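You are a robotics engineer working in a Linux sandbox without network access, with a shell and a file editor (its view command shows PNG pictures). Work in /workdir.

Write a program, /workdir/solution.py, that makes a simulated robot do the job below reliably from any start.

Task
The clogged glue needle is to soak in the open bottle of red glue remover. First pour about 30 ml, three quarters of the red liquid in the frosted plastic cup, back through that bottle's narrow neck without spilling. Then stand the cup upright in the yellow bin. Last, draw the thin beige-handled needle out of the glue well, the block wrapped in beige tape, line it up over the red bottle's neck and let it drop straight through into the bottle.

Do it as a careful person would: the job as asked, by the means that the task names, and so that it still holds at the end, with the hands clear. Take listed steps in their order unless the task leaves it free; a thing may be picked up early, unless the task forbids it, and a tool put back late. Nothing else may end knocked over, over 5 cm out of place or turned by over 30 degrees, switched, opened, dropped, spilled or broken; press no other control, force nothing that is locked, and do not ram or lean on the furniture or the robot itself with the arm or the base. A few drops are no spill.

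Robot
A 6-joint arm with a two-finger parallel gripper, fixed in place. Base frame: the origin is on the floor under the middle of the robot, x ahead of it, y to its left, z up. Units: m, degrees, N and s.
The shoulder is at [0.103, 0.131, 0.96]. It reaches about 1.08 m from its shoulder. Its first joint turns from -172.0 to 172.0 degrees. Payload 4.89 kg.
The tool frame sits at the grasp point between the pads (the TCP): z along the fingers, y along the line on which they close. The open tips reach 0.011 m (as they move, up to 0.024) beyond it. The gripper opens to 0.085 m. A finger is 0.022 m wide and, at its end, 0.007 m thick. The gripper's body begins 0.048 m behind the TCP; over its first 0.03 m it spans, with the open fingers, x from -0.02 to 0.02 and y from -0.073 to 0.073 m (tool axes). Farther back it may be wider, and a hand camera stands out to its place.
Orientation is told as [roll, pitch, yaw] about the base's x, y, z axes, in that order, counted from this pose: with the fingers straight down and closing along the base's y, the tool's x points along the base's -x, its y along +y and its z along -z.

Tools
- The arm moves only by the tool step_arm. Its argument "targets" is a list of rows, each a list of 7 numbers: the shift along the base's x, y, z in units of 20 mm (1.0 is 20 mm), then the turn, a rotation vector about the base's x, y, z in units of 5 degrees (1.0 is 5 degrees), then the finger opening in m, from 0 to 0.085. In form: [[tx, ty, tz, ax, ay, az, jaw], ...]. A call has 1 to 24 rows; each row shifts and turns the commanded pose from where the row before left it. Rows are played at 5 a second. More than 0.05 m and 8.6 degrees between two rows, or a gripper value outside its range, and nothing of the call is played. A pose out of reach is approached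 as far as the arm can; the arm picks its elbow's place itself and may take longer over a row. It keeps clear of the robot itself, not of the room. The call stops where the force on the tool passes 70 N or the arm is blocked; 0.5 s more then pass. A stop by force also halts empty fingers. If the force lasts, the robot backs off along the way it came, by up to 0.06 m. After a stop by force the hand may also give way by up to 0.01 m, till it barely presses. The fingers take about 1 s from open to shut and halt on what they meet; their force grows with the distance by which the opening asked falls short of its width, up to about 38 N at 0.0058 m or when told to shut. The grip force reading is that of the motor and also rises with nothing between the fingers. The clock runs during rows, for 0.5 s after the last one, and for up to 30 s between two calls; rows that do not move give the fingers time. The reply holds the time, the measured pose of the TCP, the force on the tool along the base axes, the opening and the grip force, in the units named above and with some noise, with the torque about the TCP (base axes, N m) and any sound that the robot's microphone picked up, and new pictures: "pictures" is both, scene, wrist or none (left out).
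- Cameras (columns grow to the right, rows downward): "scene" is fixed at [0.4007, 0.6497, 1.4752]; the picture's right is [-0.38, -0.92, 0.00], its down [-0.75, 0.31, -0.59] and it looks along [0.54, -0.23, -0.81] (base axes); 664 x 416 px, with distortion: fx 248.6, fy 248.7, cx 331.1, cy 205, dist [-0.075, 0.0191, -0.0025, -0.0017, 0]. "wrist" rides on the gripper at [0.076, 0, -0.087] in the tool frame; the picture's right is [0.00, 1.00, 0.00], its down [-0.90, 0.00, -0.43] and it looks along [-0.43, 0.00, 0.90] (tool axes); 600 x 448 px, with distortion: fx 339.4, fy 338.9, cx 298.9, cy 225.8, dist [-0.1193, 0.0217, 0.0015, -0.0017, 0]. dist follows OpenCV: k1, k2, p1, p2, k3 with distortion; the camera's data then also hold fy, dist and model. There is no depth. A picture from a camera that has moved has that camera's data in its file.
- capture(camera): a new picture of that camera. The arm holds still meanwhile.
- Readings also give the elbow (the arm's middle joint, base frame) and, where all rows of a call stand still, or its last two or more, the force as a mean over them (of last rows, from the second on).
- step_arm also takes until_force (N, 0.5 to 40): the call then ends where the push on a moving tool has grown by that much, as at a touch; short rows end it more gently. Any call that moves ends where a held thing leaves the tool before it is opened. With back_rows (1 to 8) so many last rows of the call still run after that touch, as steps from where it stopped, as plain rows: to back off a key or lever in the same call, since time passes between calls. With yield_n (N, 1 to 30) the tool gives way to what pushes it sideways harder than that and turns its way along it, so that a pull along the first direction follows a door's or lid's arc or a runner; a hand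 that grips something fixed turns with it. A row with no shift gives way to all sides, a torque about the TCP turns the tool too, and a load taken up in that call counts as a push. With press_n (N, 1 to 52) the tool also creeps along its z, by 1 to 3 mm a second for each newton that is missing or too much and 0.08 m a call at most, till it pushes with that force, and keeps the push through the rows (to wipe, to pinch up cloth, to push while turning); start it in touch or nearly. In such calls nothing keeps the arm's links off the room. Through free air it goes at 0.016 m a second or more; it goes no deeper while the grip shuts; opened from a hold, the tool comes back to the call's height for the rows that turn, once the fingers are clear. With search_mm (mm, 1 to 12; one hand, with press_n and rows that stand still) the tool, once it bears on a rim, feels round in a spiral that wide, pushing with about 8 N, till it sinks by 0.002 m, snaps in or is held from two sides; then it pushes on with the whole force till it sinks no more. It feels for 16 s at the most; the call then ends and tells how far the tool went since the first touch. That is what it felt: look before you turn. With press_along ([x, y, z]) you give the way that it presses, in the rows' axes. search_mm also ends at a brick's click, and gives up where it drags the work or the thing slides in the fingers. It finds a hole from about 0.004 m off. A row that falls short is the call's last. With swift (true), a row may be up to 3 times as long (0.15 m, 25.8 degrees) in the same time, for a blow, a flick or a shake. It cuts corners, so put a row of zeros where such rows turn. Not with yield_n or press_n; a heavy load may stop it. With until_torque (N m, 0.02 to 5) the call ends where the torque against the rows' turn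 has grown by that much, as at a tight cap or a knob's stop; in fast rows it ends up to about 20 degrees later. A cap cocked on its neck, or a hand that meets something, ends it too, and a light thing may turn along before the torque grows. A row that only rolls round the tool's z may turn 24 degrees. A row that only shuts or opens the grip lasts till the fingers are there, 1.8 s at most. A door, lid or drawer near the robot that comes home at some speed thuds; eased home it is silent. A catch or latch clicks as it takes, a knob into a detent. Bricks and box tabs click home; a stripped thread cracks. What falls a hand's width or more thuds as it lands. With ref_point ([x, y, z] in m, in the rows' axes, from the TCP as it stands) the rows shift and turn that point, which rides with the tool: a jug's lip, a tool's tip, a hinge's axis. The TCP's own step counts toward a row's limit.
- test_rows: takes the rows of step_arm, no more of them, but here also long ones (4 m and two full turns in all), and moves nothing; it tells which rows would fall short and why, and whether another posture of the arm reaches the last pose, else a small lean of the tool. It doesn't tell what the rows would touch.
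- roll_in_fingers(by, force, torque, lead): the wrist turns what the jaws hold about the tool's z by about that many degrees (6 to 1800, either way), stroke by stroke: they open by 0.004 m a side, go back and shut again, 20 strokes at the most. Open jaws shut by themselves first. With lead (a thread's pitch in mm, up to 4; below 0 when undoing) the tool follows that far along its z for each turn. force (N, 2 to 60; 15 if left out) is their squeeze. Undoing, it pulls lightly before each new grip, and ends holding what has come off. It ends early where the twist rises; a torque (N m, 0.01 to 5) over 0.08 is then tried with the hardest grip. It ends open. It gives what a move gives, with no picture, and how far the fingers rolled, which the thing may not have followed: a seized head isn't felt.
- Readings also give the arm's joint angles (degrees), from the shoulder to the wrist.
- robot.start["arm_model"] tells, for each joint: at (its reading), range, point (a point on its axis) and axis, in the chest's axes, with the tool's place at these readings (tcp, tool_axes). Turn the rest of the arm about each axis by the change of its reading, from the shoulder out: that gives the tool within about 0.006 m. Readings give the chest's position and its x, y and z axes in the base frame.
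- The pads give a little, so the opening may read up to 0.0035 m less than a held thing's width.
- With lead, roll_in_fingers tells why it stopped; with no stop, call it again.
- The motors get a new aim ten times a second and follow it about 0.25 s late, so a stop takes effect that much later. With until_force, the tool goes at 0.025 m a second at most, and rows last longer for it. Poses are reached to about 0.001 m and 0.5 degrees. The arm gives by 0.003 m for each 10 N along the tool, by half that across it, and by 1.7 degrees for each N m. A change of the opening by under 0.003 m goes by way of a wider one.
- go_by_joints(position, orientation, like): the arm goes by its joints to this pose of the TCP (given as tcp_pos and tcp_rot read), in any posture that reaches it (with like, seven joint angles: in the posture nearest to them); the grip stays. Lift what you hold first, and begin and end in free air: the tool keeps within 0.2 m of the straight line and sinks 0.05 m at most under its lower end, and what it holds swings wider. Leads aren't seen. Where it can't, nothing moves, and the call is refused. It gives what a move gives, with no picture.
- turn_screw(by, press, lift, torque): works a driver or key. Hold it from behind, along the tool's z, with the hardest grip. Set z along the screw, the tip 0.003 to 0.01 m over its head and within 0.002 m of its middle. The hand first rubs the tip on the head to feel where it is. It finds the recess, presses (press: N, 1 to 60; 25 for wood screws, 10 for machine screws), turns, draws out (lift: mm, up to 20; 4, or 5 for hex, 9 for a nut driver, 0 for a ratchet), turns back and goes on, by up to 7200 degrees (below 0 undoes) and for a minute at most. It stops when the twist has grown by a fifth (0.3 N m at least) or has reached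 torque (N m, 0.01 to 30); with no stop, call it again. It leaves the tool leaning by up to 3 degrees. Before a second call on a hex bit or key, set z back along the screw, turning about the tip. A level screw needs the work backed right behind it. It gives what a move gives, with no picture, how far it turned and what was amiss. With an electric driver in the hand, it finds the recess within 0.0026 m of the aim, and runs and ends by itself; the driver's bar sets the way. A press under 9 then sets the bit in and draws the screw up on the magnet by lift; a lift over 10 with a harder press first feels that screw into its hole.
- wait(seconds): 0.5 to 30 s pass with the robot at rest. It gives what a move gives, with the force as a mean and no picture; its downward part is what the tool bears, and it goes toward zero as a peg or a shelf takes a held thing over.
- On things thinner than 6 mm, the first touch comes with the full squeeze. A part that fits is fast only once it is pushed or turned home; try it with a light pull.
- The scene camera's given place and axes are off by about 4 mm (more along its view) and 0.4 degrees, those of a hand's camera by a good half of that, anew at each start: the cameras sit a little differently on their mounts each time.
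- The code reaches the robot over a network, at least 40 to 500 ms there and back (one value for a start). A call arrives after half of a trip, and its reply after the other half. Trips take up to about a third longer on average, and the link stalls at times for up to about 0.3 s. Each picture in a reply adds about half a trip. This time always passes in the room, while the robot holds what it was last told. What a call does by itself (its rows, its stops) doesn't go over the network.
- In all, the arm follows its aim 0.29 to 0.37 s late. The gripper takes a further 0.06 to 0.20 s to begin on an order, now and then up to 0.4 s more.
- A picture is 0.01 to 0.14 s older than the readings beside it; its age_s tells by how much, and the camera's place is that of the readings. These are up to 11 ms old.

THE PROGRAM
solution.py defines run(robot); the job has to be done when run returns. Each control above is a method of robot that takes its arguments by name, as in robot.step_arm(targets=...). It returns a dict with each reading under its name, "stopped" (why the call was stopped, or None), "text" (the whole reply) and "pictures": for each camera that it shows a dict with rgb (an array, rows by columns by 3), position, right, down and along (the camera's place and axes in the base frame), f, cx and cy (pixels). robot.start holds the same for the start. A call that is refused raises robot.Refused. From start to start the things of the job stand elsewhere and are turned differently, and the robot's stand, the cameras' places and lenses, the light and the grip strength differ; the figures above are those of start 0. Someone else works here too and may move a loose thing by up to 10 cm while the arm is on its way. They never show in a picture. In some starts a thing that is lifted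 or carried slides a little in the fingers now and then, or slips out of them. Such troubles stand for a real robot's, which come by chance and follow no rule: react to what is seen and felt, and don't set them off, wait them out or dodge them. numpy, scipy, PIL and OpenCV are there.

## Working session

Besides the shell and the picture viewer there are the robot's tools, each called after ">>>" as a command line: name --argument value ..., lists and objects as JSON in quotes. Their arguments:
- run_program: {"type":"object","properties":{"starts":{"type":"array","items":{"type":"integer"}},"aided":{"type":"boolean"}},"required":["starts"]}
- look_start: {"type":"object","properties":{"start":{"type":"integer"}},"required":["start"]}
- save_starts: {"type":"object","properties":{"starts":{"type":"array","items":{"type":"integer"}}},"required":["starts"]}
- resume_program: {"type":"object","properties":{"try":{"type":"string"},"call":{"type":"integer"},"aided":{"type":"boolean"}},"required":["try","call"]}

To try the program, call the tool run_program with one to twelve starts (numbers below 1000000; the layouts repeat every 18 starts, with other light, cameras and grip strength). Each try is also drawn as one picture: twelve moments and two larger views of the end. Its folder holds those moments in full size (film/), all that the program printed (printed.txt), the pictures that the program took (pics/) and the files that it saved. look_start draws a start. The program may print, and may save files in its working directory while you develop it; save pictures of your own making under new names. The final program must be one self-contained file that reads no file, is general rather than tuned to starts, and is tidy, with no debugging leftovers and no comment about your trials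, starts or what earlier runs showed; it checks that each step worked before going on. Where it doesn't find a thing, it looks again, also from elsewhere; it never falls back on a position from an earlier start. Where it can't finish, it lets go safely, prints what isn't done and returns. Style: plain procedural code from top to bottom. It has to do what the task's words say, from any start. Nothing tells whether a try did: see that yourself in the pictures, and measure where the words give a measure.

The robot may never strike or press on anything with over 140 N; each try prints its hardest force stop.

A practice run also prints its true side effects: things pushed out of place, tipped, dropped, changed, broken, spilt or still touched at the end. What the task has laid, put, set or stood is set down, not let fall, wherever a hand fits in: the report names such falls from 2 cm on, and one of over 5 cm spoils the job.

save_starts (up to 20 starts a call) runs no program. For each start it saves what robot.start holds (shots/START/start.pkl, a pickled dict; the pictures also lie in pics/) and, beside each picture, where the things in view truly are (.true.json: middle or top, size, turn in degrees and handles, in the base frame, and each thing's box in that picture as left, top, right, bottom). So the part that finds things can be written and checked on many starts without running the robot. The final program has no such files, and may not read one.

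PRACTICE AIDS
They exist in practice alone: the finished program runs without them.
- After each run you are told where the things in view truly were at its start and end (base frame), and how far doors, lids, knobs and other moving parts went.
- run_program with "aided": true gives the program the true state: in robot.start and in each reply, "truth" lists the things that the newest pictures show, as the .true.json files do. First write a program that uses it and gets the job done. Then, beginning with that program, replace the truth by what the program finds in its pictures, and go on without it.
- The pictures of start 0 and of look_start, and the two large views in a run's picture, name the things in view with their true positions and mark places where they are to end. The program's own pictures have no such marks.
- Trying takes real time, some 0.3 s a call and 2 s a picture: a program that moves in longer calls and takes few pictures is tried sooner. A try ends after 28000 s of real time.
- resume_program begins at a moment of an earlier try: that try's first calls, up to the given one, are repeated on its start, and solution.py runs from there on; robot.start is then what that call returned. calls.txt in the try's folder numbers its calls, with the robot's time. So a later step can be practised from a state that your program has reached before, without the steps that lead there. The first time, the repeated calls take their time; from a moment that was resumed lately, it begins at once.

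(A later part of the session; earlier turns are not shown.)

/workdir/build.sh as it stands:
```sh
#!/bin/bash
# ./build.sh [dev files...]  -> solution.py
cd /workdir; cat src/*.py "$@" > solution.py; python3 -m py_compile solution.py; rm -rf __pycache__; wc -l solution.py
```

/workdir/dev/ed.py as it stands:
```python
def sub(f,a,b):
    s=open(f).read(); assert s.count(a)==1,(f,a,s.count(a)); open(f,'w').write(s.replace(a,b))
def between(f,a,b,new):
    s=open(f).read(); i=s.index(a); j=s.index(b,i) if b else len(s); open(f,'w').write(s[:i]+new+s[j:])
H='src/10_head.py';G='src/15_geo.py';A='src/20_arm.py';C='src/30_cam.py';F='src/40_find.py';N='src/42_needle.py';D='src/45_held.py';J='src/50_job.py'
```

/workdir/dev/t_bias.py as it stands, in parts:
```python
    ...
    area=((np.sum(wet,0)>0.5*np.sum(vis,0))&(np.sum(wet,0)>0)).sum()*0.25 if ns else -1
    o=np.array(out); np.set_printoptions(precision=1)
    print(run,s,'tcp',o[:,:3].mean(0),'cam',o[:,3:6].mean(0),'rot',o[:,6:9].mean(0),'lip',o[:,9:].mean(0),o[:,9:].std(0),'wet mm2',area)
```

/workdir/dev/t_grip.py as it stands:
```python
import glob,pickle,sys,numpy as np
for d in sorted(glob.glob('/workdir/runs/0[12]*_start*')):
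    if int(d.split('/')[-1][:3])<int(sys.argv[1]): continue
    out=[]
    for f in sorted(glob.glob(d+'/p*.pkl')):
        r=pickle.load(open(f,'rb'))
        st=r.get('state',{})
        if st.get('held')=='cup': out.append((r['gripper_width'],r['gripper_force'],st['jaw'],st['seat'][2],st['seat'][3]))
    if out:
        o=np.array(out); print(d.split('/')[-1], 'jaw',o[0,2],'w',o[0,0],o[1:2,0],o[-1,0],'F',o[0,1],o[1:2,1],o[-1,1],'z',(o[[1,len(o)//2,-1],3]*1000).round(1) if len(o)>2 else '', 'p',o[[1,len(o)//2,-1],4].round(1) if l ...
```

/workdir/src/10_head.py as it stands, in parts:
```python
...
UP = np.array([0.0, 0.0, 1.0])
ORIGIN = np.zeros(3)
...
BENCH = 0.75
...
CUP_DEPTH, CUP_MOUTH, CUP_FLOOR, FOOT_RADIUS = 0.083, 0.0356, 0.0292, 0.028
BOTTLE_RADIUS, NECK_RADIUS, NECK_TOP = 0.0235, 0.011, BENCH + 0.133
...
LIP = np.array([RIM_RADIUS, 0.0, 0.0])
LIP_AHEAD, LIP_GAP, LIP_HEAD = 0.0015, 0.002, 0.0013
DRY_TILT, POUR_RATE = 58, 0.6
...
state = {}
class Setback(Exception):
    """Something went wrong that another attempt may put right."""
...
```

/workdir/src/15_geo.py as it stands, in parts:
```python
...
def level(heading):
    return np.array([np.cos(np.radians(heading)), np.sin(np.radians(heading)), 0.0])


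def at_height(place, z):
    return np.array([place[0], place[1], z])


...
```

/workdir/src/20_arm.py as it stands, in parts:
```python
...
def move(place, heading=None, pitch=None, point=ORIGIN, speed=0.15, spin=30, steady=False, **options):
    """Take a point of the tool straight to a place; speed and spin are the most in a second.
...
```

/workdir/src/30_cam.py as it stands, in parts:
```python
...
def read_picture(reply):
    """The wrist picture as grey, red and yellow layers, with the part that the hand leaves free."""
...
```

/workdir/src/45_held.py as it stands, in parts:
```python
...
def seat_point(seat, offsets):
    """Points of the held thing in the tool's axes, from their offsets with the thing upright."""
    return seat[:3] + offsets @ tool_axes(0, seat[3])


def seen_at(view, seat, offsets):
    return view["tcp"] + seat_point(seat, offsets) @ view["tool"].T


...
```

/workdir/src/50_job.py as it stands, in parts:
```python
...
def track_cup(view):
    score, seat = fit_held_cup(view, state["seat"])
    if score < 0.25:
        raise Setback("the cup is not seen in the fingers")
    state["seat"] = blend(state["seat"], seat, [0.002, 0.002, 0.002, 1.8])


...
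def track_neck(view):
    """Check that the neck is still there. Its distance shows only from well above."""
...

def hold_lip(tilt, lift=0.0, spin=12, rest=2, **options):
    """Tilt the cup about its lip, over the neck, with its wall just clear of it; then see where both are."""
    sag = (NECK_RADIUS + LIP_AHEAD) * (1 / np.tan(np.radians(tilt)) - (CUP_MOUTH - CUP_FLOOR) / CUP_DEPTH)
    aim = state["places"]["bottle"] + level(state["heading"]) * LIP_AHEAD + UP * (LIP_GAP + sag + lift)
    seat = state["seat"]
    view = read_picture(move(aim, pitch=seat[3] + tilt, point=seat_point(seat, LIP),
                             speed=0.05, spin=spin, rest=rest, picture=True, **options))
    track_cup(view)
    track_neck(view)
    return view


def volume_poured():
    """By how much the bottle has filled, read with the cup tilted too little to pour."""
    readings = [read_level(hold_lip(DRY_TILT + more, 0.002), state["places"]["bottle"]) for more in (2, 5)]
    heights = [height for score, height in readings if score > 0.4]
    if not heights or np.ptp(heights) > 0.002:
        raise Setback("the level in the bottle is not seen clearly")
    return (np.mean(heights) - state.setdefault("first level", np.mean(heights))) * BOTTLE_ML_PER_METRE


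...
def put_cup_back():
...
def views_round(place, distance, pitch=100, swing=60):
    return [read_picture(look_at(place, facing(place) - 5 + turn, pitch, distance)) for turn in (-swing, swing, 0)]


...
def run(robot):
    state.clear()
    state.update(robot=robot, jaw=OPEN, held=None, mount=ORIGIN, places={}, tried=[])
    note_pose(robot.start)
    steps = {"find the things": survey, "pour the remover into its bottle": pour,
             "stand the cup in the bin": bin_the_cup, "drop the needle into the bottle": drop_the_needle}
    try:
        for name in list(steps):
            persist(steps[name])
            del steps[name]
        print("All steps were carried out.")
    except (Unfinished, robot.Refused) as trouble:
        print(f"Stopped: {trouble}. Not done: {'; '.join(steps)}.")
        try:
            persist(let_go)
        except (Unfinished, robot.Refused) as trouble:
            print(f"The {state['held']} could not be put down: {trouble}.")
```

```bash
cd /workdir && python3 - <<'E'
exec(open('dev/ed.py').read())
sub(J,'''    if score < 0.25:
        raise Setback("the cup is not seen''','''    if score < 0.2:
        raise Setback("the cup is not seen''')
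between(J,'def hold_lip','def volume_poured','''def lip_place(tilt):
    """Where the lip belongs: over the neck, with the cup's wall just clear of it."""
    sag = (NECK_RADIUS + LIP_AHEAD) * (1 / np.tan(np.radians(tilt)) - (CUP_MOUTH - CUP_FLOOR) / CUP_DEPTH)
    return state["places"]["bottle"] + level(state["heading"]) * LIP_AHEAD + UP * (LIP_GAP + sag)


def hold_lip(tilt, lift=0.0, spin=12, rest=2, **options):
    """Tilt the cup about its lip; then see where lip and neck are, and by how much the arm misses its aim."""
    aim, seat = lip_place(tilt) + UP * lift, state["seat"]
    view = read_picture(move(aim + state["trim"], pitch=seat[3] + tilt, point=seat_point(seat, LIP),
                             speed=0.05, spin=spin, rest=rest, picture=True, **options))
    state["trim"] = np.clip(state["trim"] + 0.25 * (aim - seen_at(view, seat, LIP)), -0.002, 0.002)
    track_cup(view)
    track_neck(view)
    if abs(state["seat"][3] - seat[3]) > 3 and not lift:
        raise Setback("the cup has turned in the fingers")
    return view


''')
sub(J,'mount=ORIGIN, places','mount=ORIGIN, trim=ORIGIN, places')
E
cat > dev/x7.py <<'E'
import os
_s = int(os.getcwd().split('start')[-1])
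_k = (_s - 1008) // 18
# rate, ahead, side, constant gap (or None), gap
POUR_RATE, LIP_AHEAD, _SIDE, _CG, LIP_GAP = [
 (0.6, 0.0005, -0.001, None, 0.002), (0.6, 0.0005, 0.0, 0.0037, 0.002), (1.2, 0.0005, 0.0, None, 0.002),
][_k]
_lp = lip_place
def lip_place(tilt):
    p = _lp(tilt) + level(state["heading"] + 90) * _SIDE
    if _CG and tilt > 68: p[2] = state["places"]["bottle"][2] + _CG
    return p
def bin_the_cup():
    put_cup_back()
def drop_the_needle():
    views_round(at_height(state["places"]["bottle"], BENCH), 0.34)
E
python3 - <<'E'
exec(open('/workdir/dev/ed.py').read())
sub('dev/t_bias.py',"    o=np.array(out); np","    W=(np.sum(wet,0)>0.5*np.sum(vis,0))&(np.sum(wet,0)>0); q=((np.degrees(np.arctan2(g@B[1],g@B[0]))+45)%360//90).astype(int); area=f'{area:.0f} front/+/back/- {np.bincount(q[W],minlength=4)//4}' if ns else ''\n    o=np.array(out); np")
sub('dev/t_bias.py',"'tcp',o[:,:3].mean(0),'cam',o[:,3:6].mean(0),'rot',o[:,6:9].mean(0),","")
E
python3 dev/t_bias.py 23 25 27 | grep -v "mm2 0 " | cut -c1-6,45-; ./build.sh dev/x7.py dev/rec.py
```

```text
23 15 2 58 front/+/back/- [ 0 57  0  0]
23 20  mm2 71 front/+/back/- [ 0 71  0  0]
23 22  mm2 72 front/+/back/- [ 0  6  0 65]
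23 23  mm2 25 front/+/back/- [ 0  0  0 25]
25 0 l 359 front/+/back/- [ 86   0   0 272]
25 2 l 332 front/+/back/- [  0 332   0   0]
25 20 2 339 front/+/back/- [  0 339   0   0]
25 3 l 31 front/+/back/- [ 0 31  0  0]
25 4 lmm2 35 front/+/back/- [ 0 34  0  0]
25 5 l 121 front/+/back/- [  0 121   0   0]
27 0 l 188 front/+/back/- [ 11 177   0   0]
27 2 l 236 front/+/back/- [  1 234   0   0]
27 20 2 12 front/+/back/- [ 0 11  0  0]
27 21  mm2 60 front/+/back/- [ 0 59  0  0]
27 5 l 36 front/+/back/- [ 0 35  0  0]
27 7 lmm2 102 front/+/back/- [  0 101   0   0]
27 8 l 380 front/+/back/- [  0 380   0   0]
27 9 lmm2 36 front/+/back/- [ 0 36  0  0]
1268 solution.py
```

>>> run_program --starts '[1008,1010,1012,1016,1026,1028,1030,1034,1044,1046,1048,1052]'

```text
start 1008: the program ran to its end; ended at 139 s after 49 calls; force stops 0; side effects: none; picture: runs/028_start1008/film.png
truly, at the start (base frame, m): frosted plastic cup middle [0.497, 0.601, 0.793], turned -27.0 degrees; glue remover bottle middle [0.568, 0.781, 0.816], turned -6.0 degrees; reject bin top [0.83, 0.198, 0.754], turned -26.0 degrees; glue needle middle [0.582, 0.521, 0.788], turned -44.0 degrees
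truly, at the end (base frame, m): frosted plastic cup middle [0.497, 0.6, 0.793], turned -24.0 degrees; glue remover bottle middle [0.568, 0.781, 0.816], turned -6.0 degrees; lid middle [0.689, 0.617, 0.868], turned 115.0 degrees; lid middle [0.636, 0.849, 0.758], turned -45.0 degrees; glue bottle middle [0.689, 0.617, 0.811], turned 115.0 degrees; taped glue well middle [0.585, 0.514, 0.769], turned -45.0 degrees; tank hull middle [0.314, 0.734, 0.759], turned 35.0 degrees; spare wheel middle [0.658, 0.542, 0.751], turned -45.0 degrees; spare wheel middle [0.691, 0.543, 0.753], turned -45.0 degrees; black dipping cap middle [0.531, 0.493, 0.754], turned -45.0 degrees; hatch cover middle [0.675, 0.52, 0.752], turned -5.0 degrees; domed cream lid middle [0.76, 0.561, 0.779], turned -45.0 degrees; hatch cover middle [0.688, 0.52, 0.755], turned 25.0 degrees; spare wheel middle [0.689, 0.521, 0.753], turned -45.0 degrees; wheel dish middle [0.697, 0.515, 0.757], turned -45.0 degrees; armour plate middle [0.71, 0.526, 0.752], turned -5.0 degrees
truly, parts that move: tweezer arm turns from 0 (shut) to 6 (open) degrees: -0 at the start, -0 to -0 on the way, -0 at the end
About 28 ml have gone into the bottle.
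All steps were carried out.

start 1010: the program ran to its end; ended at 151 s after 50 calls; force stops 0; side effects: none; picture: runs/028_start1010/film.png
truly, at the start (base frame, m): frosted plastic cup middle [0.42, 0.758, 0.793], turned -1.0 degrees; glue remover bottle middle [0.327, 0.582, 0.816], turned -80.0 degrees; glue needle middle [0.512, 0.52, 0.788], turned -44.0 degrees
truly, at the end (base frame, m): frosted plastic cup middle [0.423, 0.761, 0.793], turned -17.0 degrees; glue remover bottle middle [0.327, 0.582, 0.816], turned -80.0 degrees; glue needle middle [0.512, 0.52, 0.788], turned -44.0 degrees; tank hull middle [0.366, 0.462, 0.762], turned -58.0 degrees; armour plate middle [0.394, 0.547, 0.751], turned 5.0 degrees; black dipping cap middle [0.46, 0.493, 0.754], turned -45.0 degrees; taped glue well middle [0.514, 0.514, 0.769], turned -45.0 degrees; tank hull middle [0.244, 0.734, 0.759], turned 35.0 degrees; tweezer arm middle [0.446, 0.364, 0.757], turned to -0.0 degrees (shut 0.0, open 6.0); hook dish middle [0.512, 0.424, 0.757], turned -45.0 degrees; steel tweezers middle [0.453, 0.367, 0.757], turned 123.0 degrees; lid middle [0.619, 0.617, 0.868], turned 115.0 degrees; glue bottle middle [0.619, 0.617, 0.811], turned 115.0 degrees; hatch cover middle [0.588, 0.486, 0.751], turned 15.0 degrees; hatch cover middle [0.6, 0.507, 0.752], turned -45.0 degrees; hatch cover middle [0.605, 0.52, 0.752], turned -5.0 degrees
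truly, parts that move: tweezer arm turns from 0 (shut) to 6 (open) degrees: -0 at the start, -0 to -0 on the way, -0 at the end
About 29 ml have gone into the bottle.
All steps were carried out.

start 1012: the program ran to its end; ended at 156 s after 50 calls; force stops 0; side effects: none; picture: runs/028_start1012/film.png
truly, at the start (base frame, m): frosted plastic cup middle [0.394, 0.763, 0.793], turned 0.0 degrees; glue remover bottle middle [0.57, 0.74, 0.816], turned -131.0 degrees; reject bin top [0.843, 0.258, 0.754], turned -23.0 degrees; glue needle middle [0.512, 0.52, 0.788], turned -44.0 degrees
truly, at the end (base frame, m): frosted plastic cup middle [0.393, 0.764, 0.793], turned -5.0 degrees; glue remover bottle middle [0.57, 0.74, 0.816], turned -131.0 degrees; reject bin top [0.843, 0.258, 0.754], turned -23.0 degrees; lid middle [0.619, 0.617, 0.868], turned 115.0 degrees; glue bottle middle [0.619, 0.617, 0.811], turned 115.0 degrees; lid middle [0.565, 0.849, 0.758], turned -45.0 degrees; spare wheel middle [0.587, 0.542, 0.751], turned -45.0 degrees; taped glue well middle [0.514, 0.514, 0.769], turned -45.0 degrees; domed cream lid middle [0.689, 0.561, 0.779], turned -45.0 degrees; spare wheel middle [0.621, 0.543, 0.753], turned -45.0 degrees; hatch cover middle [0.604, 0.52, 0.752], turned -5.0 degrees; hand cream pot middle [0.689, 0.561, 0.759], turned -45.0 degrees; hatch cover middle [0.617, 0.52, 0.755], turned 25.0 degrees; spare wheel middle [0.618, 0.521, 0.753], turned -45.0 degrees; armour plate middle [0.64, 0.526, 0.752], turned -5.0 degrees; wheel dish middle [0.627, 0.515, 0.757], turned -45.0 degrees
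About 28 ml have gone into the bottle.
All steps were carried out.

start 1016: the program ran to its end; ended at 153 s after 48 calls; force stops 0; side effects: none; picture: runs/028_start1016/film.png
truly, at the start (base frame, m): frosted plastic cup middle [0.324, 0.764, 0.793], turned 63.0 degrees; glue remover bottle middle [0.45, 0.774, 0.816], turned -147.0 degrees; reject bin top [0.742, 0.119, 0.754], turned -139.0 degrees; glue needle middle [0.477, 0.485, 0.788], turned -44.0 degrees
truly, at the end (base frame, m): frosted plastic cup middle [0.323, 0.762, 0.793], turned 34.0 degrees; glue remover bottle middle [0.45, 0.774, 0.816], turned -147.0 degrees; lid middle [0.584, 0.581, 0.868], turned 115.0 degrees; lid middle [0.53, 0.813, 0.758], turned -45.0 degrees; glue bottle middle [0.584, 0.581, 0.811], turned 115.0 degrees; tank hull middle [0.209, 0.699, 0.759], turned 35.0 degrees; taped glue well middle [0.479, 0.479, 0.769], turned -45.0 degrees; black dipping cap middle [0.425, 0.458, 0.754], turned -45.0 degrees; domed cream lid middle [0.654, 0.525, 0.779], turned -45.0 degrees; wheel dish middle [0.591, 0.479, 0.757], turned -45.0 degrees; hand cream pot middle [0.654, 0.525, 0.759], turned -45.0 degrees; bag of spare wheels middle [0.7, 0.584, 0.754]; tank hull middle [0.331, 0.427, 0.762], turned -58.0 degrees; hook dish middle [0.477, 0.388, 0.757], turned -45.0 degrees; plate dish middle [0.576, 0.387, 0.757], turned -45.0 degrees
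truly, parts that move: dial turns from 0 (shut) to 355 (open) degrees: 0 at the start, 0 to 0 on the way, 0 at the end
About 31 ml have gone into the bottle.
All steps were carried out.

start 1026: the program ran to its end; ended at 146 s after 50 calls; force stops 0; side effects: none; picture: runs/028_start1026/film.png
truly, at the start (base frame, m): frosted plastic cup middle [0.497, 0.6, 0.793], turned -27.0 degrees; glue remover bottle middle [0.569, 0.781, 0.816], turned -6.0 degrees
truly, at the end (base frame, m): frosted plastic cup middle [0.496, 0.599, 0.793], turned -23.0 degrees; glue remover bottle middle [0.568, 0.781, 0.816], turned -6.0 degrees; lid middle [0.69, 0.617, 0.868], turned 115.0 degrees; lid middle [0.636, 0.849, 0.758], turned -45.0 degrees; glue bottle middle [0.69, 0.617, 0.811], turned 115.0 degrees; taped glue well middle [0.585, 0.514, 0.769], turned -45.0 degrees; tank hull middle [0.315, 0.734, 0.759], turned 35.0 degrees; spare wheel middle [0.658, 0.542, 0.751], turned -45.0 degrees; black dipping cap middle [0.531, 0.493, 0.754], turned -45.0 degrees; spare wheel middle [0.692, 0.543, 0.753], turned -45.0 degrees; hatch cover middle [0.675, 0.52, 0.752], turned -5.0 degrees; hatch cover middle [0.688, 0.52, 0.755], turned 25.0 degrees; domed cream lid middle [0.76, 0.56, 0.779], turned -45.0 degrees; spare wheel middle [0.689, 0.52, 0.753], turned -45.0 degrees; wheel dish middle [0.697, 0.515, 0.757], turned -45.0 degrees; armour plate middle [0.711, 0.526, 0.752], turned -5.0 degrees
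truly, parts that move: tweezer arm turns from 0 (shut) to 6 (open) degrees: -0 at the start, -0 to -0 on the way, -0 at the end
About 31 ml have gone into the bottle.
All steps were carried out.

start 1028: the program ran to its end; ended at 147 s after 49 calls; force stops 0; side effects: none; picture: runs/028_start1028/film.png
truly, at the start (base frame, m): frosted plastic cup middle [0.42, 0.758, 0.793], turned -1.0 degrees; glue remover bottle middle [0.327, 0.582, 0.816], turned -80.0 degrees; reject bin top [0.775, 0.16, 0.754], turned -68.0 degrees; glue needle middle [0.512, 0.52, 0.788], turned -44.0 degrees
truly, at the end (base frame, m): frosted plastic cup middle [0.419, 0.759, 0.793], turned -113.0 degrees; glue remover bottle middle [0.327, 0.582, 0.816], turned -80.0 degrees; glue needle middle [0.512, 0.52, 0.788], turned -44.0 degrees; tank hull middle [0.366, 0.463, 0.762], turned -58.0 degrees; armour plate middle [0.394, 0.547, 0.751], turned 5.0 degrees; black dipping cap middle [0.46, 0.493, 0.754], turned -45.0 degrees; taped glue well middle [0.514, 0.514, 0.769], turned -45.0 degrees; tank hull middle [0.244, 0.734, 0.759], turned 35.0 degrees; tweezer arm middle [0.446, 0.364, 0.757], turned to -0.0 degrees (shut 0.0, open 6.0); steel tweezers middle [0.452, 0.368, 0.757], turned 123.0 degrees; hook dish middle [0.512, 0.424, 0.757], turned -45.0 degrees; lid middle [0.619, 0.617, 0.868], turned 115.0 degrees; spare wheel middle [0.587, 0.542, 0.751], turned -45.0 degrees; glue bottle middle [0.619, 0.617, 0.811], turned 115.0 degrees; hatch cover middle [0.588, 0.487, 0.751], turned 15.0 degrees; hatch cover middle [0.6, 0.507, 0.752], turned -45.0 degrees
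truly, parts that move: tweezer arm turns from 0 (shut) to 6 (open) degrees: -0 at the start, -0 to -0 on the way, -0 at the end
About 29 ml have gone into the bottle.
All steps were carried out.

start 1030: the program ran to its end; ended at 172 s after 49 calls; force stops 0; side effects: none; picture: runs/028_start1030/film.png
truly, at the start (base frame, m): frosted plastic cup middle [0.394, 0.763, 0.793], turned 0.0 degrees; glue remover bottle middle [0.57, 0.74, 0.816], turned -131.0 degrees; reject bin top [0.844, 0.258, 0.754], turned -23.0 degrees
truly, at the end (base frame, m): frosted plastic cup middle [0.394, 0.763, 0.793], turned -18.0 degrees; glue remover bottle middle [0.57, 0.74, 0.816], turned -131.0 degrees; lid middle [0.619, 0.617, 0.868], turned 115.0 degrees; glue bottle middle [0.619, 0.617, 0.811], turned 115.0 degrees; lid middle [0.566, 0.849, 0.758], turned -45.0 degrees; spare wheel middle [0.587, 0.542, 0.751], turned -45.0 degrees; taped glue well middle [0.514, 0.514, 0.769], turned -45.0 degrees; domed cream lid middle [0.689, 0.56, 0.779], turned -45.0 degrees; spare wheel middle [0.621, 0.543, 0.753], turned -45.0 degrees; hatch cover middle [0.605, 0.52, 0.752], turned -5.0 degrees; hand cream pot middle [0.689, 0.56, 0.759], turned -45.0 degrees; hatch cover middle [0.618, 0.52, 0.755], turned 25.0 degrees; spare wheel middle [0.619, 0.52, 0.753], turned -45.0 degrees; armour plate middle [0.64, 0.526, 0.752], turned -5.0 degrees; wheel dish middle [0.627, 0.515, 0.757], turned -45.0 degrees; hair tie middle [0.69, 0.558, 0.752]
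truly, parts that move: tweezer arm turns from 0 (shut) to 6 (open) degrees: -0 at the start, -0 to -0 on the way, -0 at the end
About 30 ml have gone into the bottle.
All steps were carried out.

start 1034: the program ran to its end; ended at 143 s after 48 calls; force stops 0; side effects: none; picture: runs/028_start1034/film.png
truly, at the start (base frame, m): frosted plastic cup middle [0.324, 0.764, 0.793], turned 63.0 degrees; glue remover bottle middle [0.45, 0.774, 0.816], turned -147.0 degrees; reject bin top [0.742, 0.119, 0.754], turned -139.0 degrees; glue needle middle [0.476, 0.485, 0.788], turned -44.0 degrees; tank hull middle [0.208, 0.699, 0.759], turned 35.0 degrees; tank hull middle [0.331, 0.427, 0.762], turned -58.0 degrees
truly, at the end (base frame, m): frosted plastic cup middle [0.323, 0.763, 0.793], turned 29.0 degrees; glue remover bottle middle [0.45, 0.774, 0.816], turned -147.0 degrees; reject bin top [0.742, 0.119, 0.754], turned -139.0 degrees; lid middle [0.583, 0.582, 0.868], turned 115.0 degrees; lid middle [0.53, 0.813, 0.758], turned -45.0 degrees; glue bottle middle [0.583, 0.582, 0.811], turned 115.0 degrees; tank hull middle [0.208, 0.699, 0.759], turned 35.0 degrees; spare wheel middle [0.585, 0.507, 0.753], turned -45.0 degrees; domed cream lid middle [0.654, 0.525, 0.779], turned -45.0 degrees; wheel dish middle [0.591, 0.48, 0.757], turned -45.0 degrees; hair tie middle [0.655, 0.523, 0.752]; bag of spare wheels middle [0.699, 0.584, 0.754]; rolled tape stub middle [0.622, 0.488, 0.754], turned -42.0 degrees
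About 29 ml have gone into the bottle.
All steps were carried out.

start 1044: the program ran to its end; ended at 133 s after 49 calls; force stops 0; side effects: none; picture: runs/028_start1044/film.png
truly, at the start (base frame, m): frosted plastic cup middle [0.497, 0.601, 0.793], turned -27.0 degrees; glue remover bottle middle [0.568, 0.781, 0.816], turned -6.0 degrees; glue needle middle [0.582, 0.521, 0.788], turned -44.0 degrees
truly, at the end (base frame, m): frosted plastic cup middle [0.497, 0.601, 0.793], turned -27.0 degrees; glue remover bottle middle [0.568, 0.781, 0.816], turned -6.0 degrees; lid middle [0.689, 0.617, 0.868], turned 115.0 degrees; lid middle [0.636, 0.849, 0.758], turned -45.0 degrees; glue bottle middle [0.689, 0.617, 0.811], turned 115.0 degrees; taped glue well middle [0.585, 0.514, 0.769], turned -45.0 degrees; tank hull middle [0.314, 0.734, 0.759], turned 35.0 degrees; spare wheel middle [0.658, 0.542, 0.751], turned -45.0 degrees; black dipping cap middle [0.531, 0.493, 0.754], turned -45.0 degrees; spare wheel middle [0.691, 0.543, 0.753], turned -45.0 degrees; hatch cover middle [0.675, 0.52, 0.752], turned -5.0 degrees; hatch cover middle [0.688, 0.52, 0.755], turned 25.0 degrees; domed cream lid middle [0.76, 0.561, 0.779], turned -45.0 degrees; spare wheel middle [0.689, 0.521, 0.753], turned -45.0 degrees; wheel dish middle [0.697, 0.515, 0.757], turned -45.0 degrees; armour plate middle [0.71, 0.526, 0.752], turned -5.0 degrees
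truly, parts that move: tweezer arm turns from 0 (shut) to 6 (open) degrees: -0 at the start, -0 to -0 on the way, -0 at the end
About 30 ml have gone into the bottle.
All steps were carried out.

start 1046: the program ran to its end; ended at 148 s after 49 calls; force stops 0; side effects: none; picture: runs/028_start1046/film.png
truly, at the start (base frame, m): frosted plastic cup middle [0.42, 0.758, 0.793], turned -1.0 degrees; glue remover bottle middle [0.327, 0.582, 0.816], turned -80.0 degrees; glue needle middle [0.512, 0.52, 0.788], turned -44.0 degrees; tweezer arm middle [0.446, 0.364, 0.757], turned to -0.0 degrees (shut 0.0, open 6.0); steel tweezers middle [0.453, 0.367, 0.757], turned 123.0 degrees; hook dish middle [0.512, 0.424, 0.757], turned -45.0 degrees; tank hull middle [0.366, 0.462, 0.762], turned -58.0 degrees; black dipping cap middle [0.46, 0.493, 0.754], turned -45.0 degrees; lid middle [0.619, 0.617, 0.868], turned 115.0 degrees; taped glue well middle [0.514, 0.514, 0.769], turned -45.0 degrees; plate dish middle [0.611, 0.422, 0.757], turned -45.0 degrees; hatch dish middle [0.641, 0.329, 0.757], turned -45.0 degrees; armour plate middle [0.394, 0.547, 0.751], turned 5.0 degrees; spare wheel middle [0.587, 0.542, 0.751], turned -45.0 degrees; wheel dish middle [0.627, 0.515, 0.757], turned -45.0 degrees
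truly, at the end (base frame, m): frosted plastic cup middle [0.42, 0.759, 0.793], turned -2.0 degrees; glue remover bottle middle [0.327, 0.582, 0.816], turned -80.0 degrees; glue needle middle [0.512, 0.52, 0.788], turned -44.0 degrees; tank hull middle [0.366, 0.462, 0.762], turned -58.0 degrees; armour plate middle [0.394, 0.547, 0.751], turned 5.0 degrees; black dipping cap middle [0.46, 0.493, 0.754], turned -45.0 degrees; taped glue well middle [0.514, 0.514, 0.769], turned -45.0 degrees; tank hull middle [0.244, 0.734, 0.759], turned 35.0 degrees; tweezer arm middle [0.446, 0.364, 0.757], turned to -0.0 degrees (shut 0.0, open 6.0); hook dish middle [0.512, 0.424, 0.757], turned -45.0 degrees; steel tweezers middle [0.453, 0.367, 0.757], turned 123.0 degrees; lid middle [0.619, 0.617, 0.868], turned 115.0 degrees; spare wheel middle [0.587, 0.542, 0.751], turned -45.0 degrees; glue bottle middle [0.619, 0.617, 0.811], turned 115.0 degrees; hatch cover middle [0.588, 0.486, 0.751], turned 15.0 degrees; hatch cover middle [0.6, 0.507, 0.752], turned -45.0 degrees
truly, parts that move: tweezer arm turns from 0 (shut) to 6 (open) degrees: -0 at the start, -0 to -0 on the way, -0 at the end
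About 28 ml have gone into the bottle.
All steps were carried out.

start 1048: the program ran to its end; ended at 151 s after 50 calls; force stops 0; side effects: none; picture: runs/028_start1048/film.png
truly, at the start (base frame, m): frosted plastic cup middle [0.394, 0.763, 0.793], turned 0.0 degrees; glue remover bottle middle [0.57, 0.74, 0.816], turned -131.0 degrees; reject bin top [0.844, 0.258, 0.754], turned -23.0 degrees; glue needle middle [0.512, 0.52, 0.788], turned -44.0 degrees
truly, at the end (base frame, m): frosted plastic cup middle [0.394, 0.763, 0.793], turned -6.0 degrees; glue remover bottle middle [0.57, 0.74, 0.816], turned -131.0 degrees; reject bin top [0.844, 0.258, 0.754], turned -23.0 degrees; lid middle [0.619, 0.617, 0.868], turned 115.0 degrees; glue bottle middle [0.619, 0.617, 0.811], turned 115.0 degrees; lid middle [0.566, 0.849, 0.758], turned -45.0 degrees; spare wheel middle [0.587, 0.542, 0.751], turned -45.0 degrees; taped glue well middle [0.514, 0.514, 0.769], turned -45.0 degrees; domed cream lid middle [0.689, 0.56, 0.779], turned -45.0 degrees; spare wheel middle [0.621, 0.543, 0.753], turned -45.0 degrees; hatch cover middle [0.605, 0.52, 0.752], turned -5.0 degrees; hand cream pot middle [0.689, 0.56, 0.759], turned -45.0 degrees; hatch cover middle [0.618, 0.52, 0.755], turned 25.0 degrees; spare wheel middle [0.619, 0.52, 0.753], turned -45.0 degrees; armour plate middle [0.64, 0.526, 0.752], turned -5.0 degrees; wheel dish middle [0.627, 0.515, 0.757], turned -45.0 degrees
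truly, parts that move: tweezer arm turns from 0 (shut) to 6 (open) degrees: -0 at the start, -0 to -0 on the way, -0 at the end
About 29 ml have gone into the bottle.
All steps were carried out.

start 1052: the program ran to its end; ended at 132 s after 48 calls; force stops 0; side effects: none; picture: runs/028_start1052/film.png
truly, at the start (base frame, m): frosted plastic cup middle [0.324, 0.764, 0.793], turned 63.0 degrees; glue remover bottle middle [0.45, 0.774, 0.816], turned -147.0 degrees; reject bin top [0.742, 0.119, 0.754], turned -139.0 degrees; glue needle middle [0.477, 0.485, 0.788], turned -44.0 degrees; tank hull middle [0.331, 0.427, 0.762], turned -58.0 degrees; black dipping cap middle [0.425, 0.458, 0.754], turned -45.0 degrees; tweezer arm middle [0.411, 0.329, 0.757], turned to -0.0 degrees (shut 0.0, open 6.0)
truly, at the end (base frame, m): frosted plastic cup middle [0.324, 0.764, 0.793], turned 28.0 degrees; glue remover bottle middle [0.45, 0.774, 0.816], turned -147.0 degrees; reject bin top [0.742, 0.119, 0.754], turned -139.0 degrees; lid middle [0.584, 0.581, 0.868], turned 115.0 degrees; lid middle [0.53, 0.813, 0.758], turned -45.0 degrees; glue bottle middle [0.584, 0.581, 0.811], turned 115.0 degrees; tank hull middle [0.209, 0.699, 0.759], turned 35.0 degrees; domed cream lid middle [0.654, 0.525, 0.779], turned -45.0 degrees; wheel dish middle [0.591, 0.479, 0.757], turned -45.0 degrees; hair tie middle [0.655, 0.523, 0.752]; bag of spare wheels middle [0.7, 0.584, 0.754]; rolled tape stub middle [0.622, 0.487, 0.754], turned -42.0 degrees
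truly, parts that move: tweezer arm turns from 0 (shut) to 6 (open) degrees: -0 at the start, -0 to -0 on the way, -0 at the end
About 31 ml have gone into the bottle.
All steps were carried out.
```

```bash
cd /workdir; python3 dev/t_bias.py 28; python3 dev/t_grip.py 28
```

```text
28 1008 lip [ 0.5 -0.9  4.1] [0.3 0.3 0.7] wet mm2 2 front/+/back/- [0 0 0 2]
28 1010 lip [ 0.4 -1.   4. ] [0.6 0.7 1.1] wet mm2 297 front/+/back/- [ 14 158   0 123]
28 1012 lip [ 0.4 -0.9  4. ] [0.6 0.5 0.9] wet mm2 146 front/+/back/- [  6   7   0 132]
28 1016 lip [ 0.4 -1.1  4. ] [0.3 0.4 0.9] wet mm2 0 front/+/back/- [0 0 0 0]
28 1026 lip [0.4 0.1 3.5] [0.6 0.4 0.4] wet mm2 58 front/+/back/- [ 0 57  0  0]
28 1028 lip [0.6 0.  3.6] [0.6 0.6 0.4] wet mm2 32 front/+/back/- [ 0 31  0  0]
28 1030 lip [0.7 0.  3.5] [0.5 0.5 0.4] wet mm2 0 front/+/back/- [0 0 0 0]
28 1034 lip [ 0.5 -0.1  3.6] [0.5 0.5 0.4] wet mm2 0 front/+/back/- [0 0 0 0]
28 1044 lip [ 0.6 -0.1  4. ] [0.4 0.4 0.9] wet mm2 157 front/+/back/- [  0 126   0  30]
28 1046 lip [0.4 0.1 4.1] [0.4 0.5 0.8] wet mm2 6 front/+/back/- [0 6 0 0]
28 1048 lip [ 0.5 -0.   4.1] [0.4 0.3 0.9] wet mm2 97 front/+/back/- [ 0 64  0 32]
28 1052 lip [ 0.6 -0.1  4. ] [0.5 0.4 0.9] wet mm2 3 front/+/back/- [0 0 0 3]
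028_start1008 jaw 0.0645 w 0.0703 [0.0694] 0.0694 F 15.6 [13.4] 13.7 z [-17.8 -18.3 -17.8] p [69.9 70.7 70.2]
028_start1010 jaw 0.0645 w 0.0708 [0.0708] 0.0693 F 12.9 [13.1] 11.8 z [-17.5 -17.2 -19.5] p [70.  74.5 73.6]
028_start1012 jaw 0.0645 w 0.07 [0.07] 0.07 F 19.6 [19.5] 18.9 z [-17.1 -16.6 -16.1] p [69.9 71.2 70.9]
028_start1016 jaw 0.0645 w 0.0687 [0.0676] 0.0676 F 24.4 [16.1] 15.1 z [-15.2 -16.1 -15.6] p [68.8 72.9 70.1]
028_start1026 jaw 0.0645 w 0.0702 [0.0702] 0.0694 F 14.6 [14.7] 11.5 z [-17.5 -17.1 -23.8] p [69.9 70.9 72.9]
028_start1028 jaw 0.0645 w 0.0701 [0.0694] 0.0699 F 15.7 [14.5] 13.7 z [-17.1 -17.6 -17.1] p [69.8 74.1 72.8]
028_start1030 jaw 0.0645 w 0.07 [0.0695] 0.0693 F 16.3 [13.7] 12.7 z [-17.4 -19.  -24.7] p [69.7 73.6 73.8]
028_start1034 jaw 0.0645 w 0.0707 [0.0702] 0.0695 F 12.4 [11.8] 9.9 z [-17.4 -17.6 -25.2] p [69.9 71.6 72.8]
028_start1044 jaw 0.0645 w 0.0699 [0.0699] 0.0699 F 15.9 [15.8] 15.8 z [-17.7 -18.1 -17.3] p [69.8 70.4 69.9]
028_start1046 jaw 0.0645 w 0.07 [0.07] 0.07 F 16.6 [16.9] 17.2 z [-17.1 -16.6 -16.3] p [69.7 70.8 70.5]
028_start1048 jaw 0.0645 w 0.069 [0.069] 0.069 F 21.9 [22.6] 21.7 z [-15.  -16.2 -15.5] p [69.1 71.  70.6]
028_start1052 jaw 0.0645 w 0.071 [0.071] 0.071 F 14.2 [13.4] 13.5 z [-15.3 -16.2 -15.9] p [70.  73.6 72.8]
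```

```bash
cd /workdir && python3 - <<'E'
exec(open('dev/ed.py').read())
sub(H,'LIP_AHEAD, LIP_GAP, LIP_HEAD = 0.0015, 0.002, 0.0013','LIP_AHEAD, LIP_GAP, LIP_HEAD = 0.0005, 0.0036, 0.0014')
sub(J,'UP * (LIP_GAP + sag)','UP * max(LIP_GAP, sag + 0.0005)')
E
./build.sh dev/rec.py
```

```text
1252 solution.py
```

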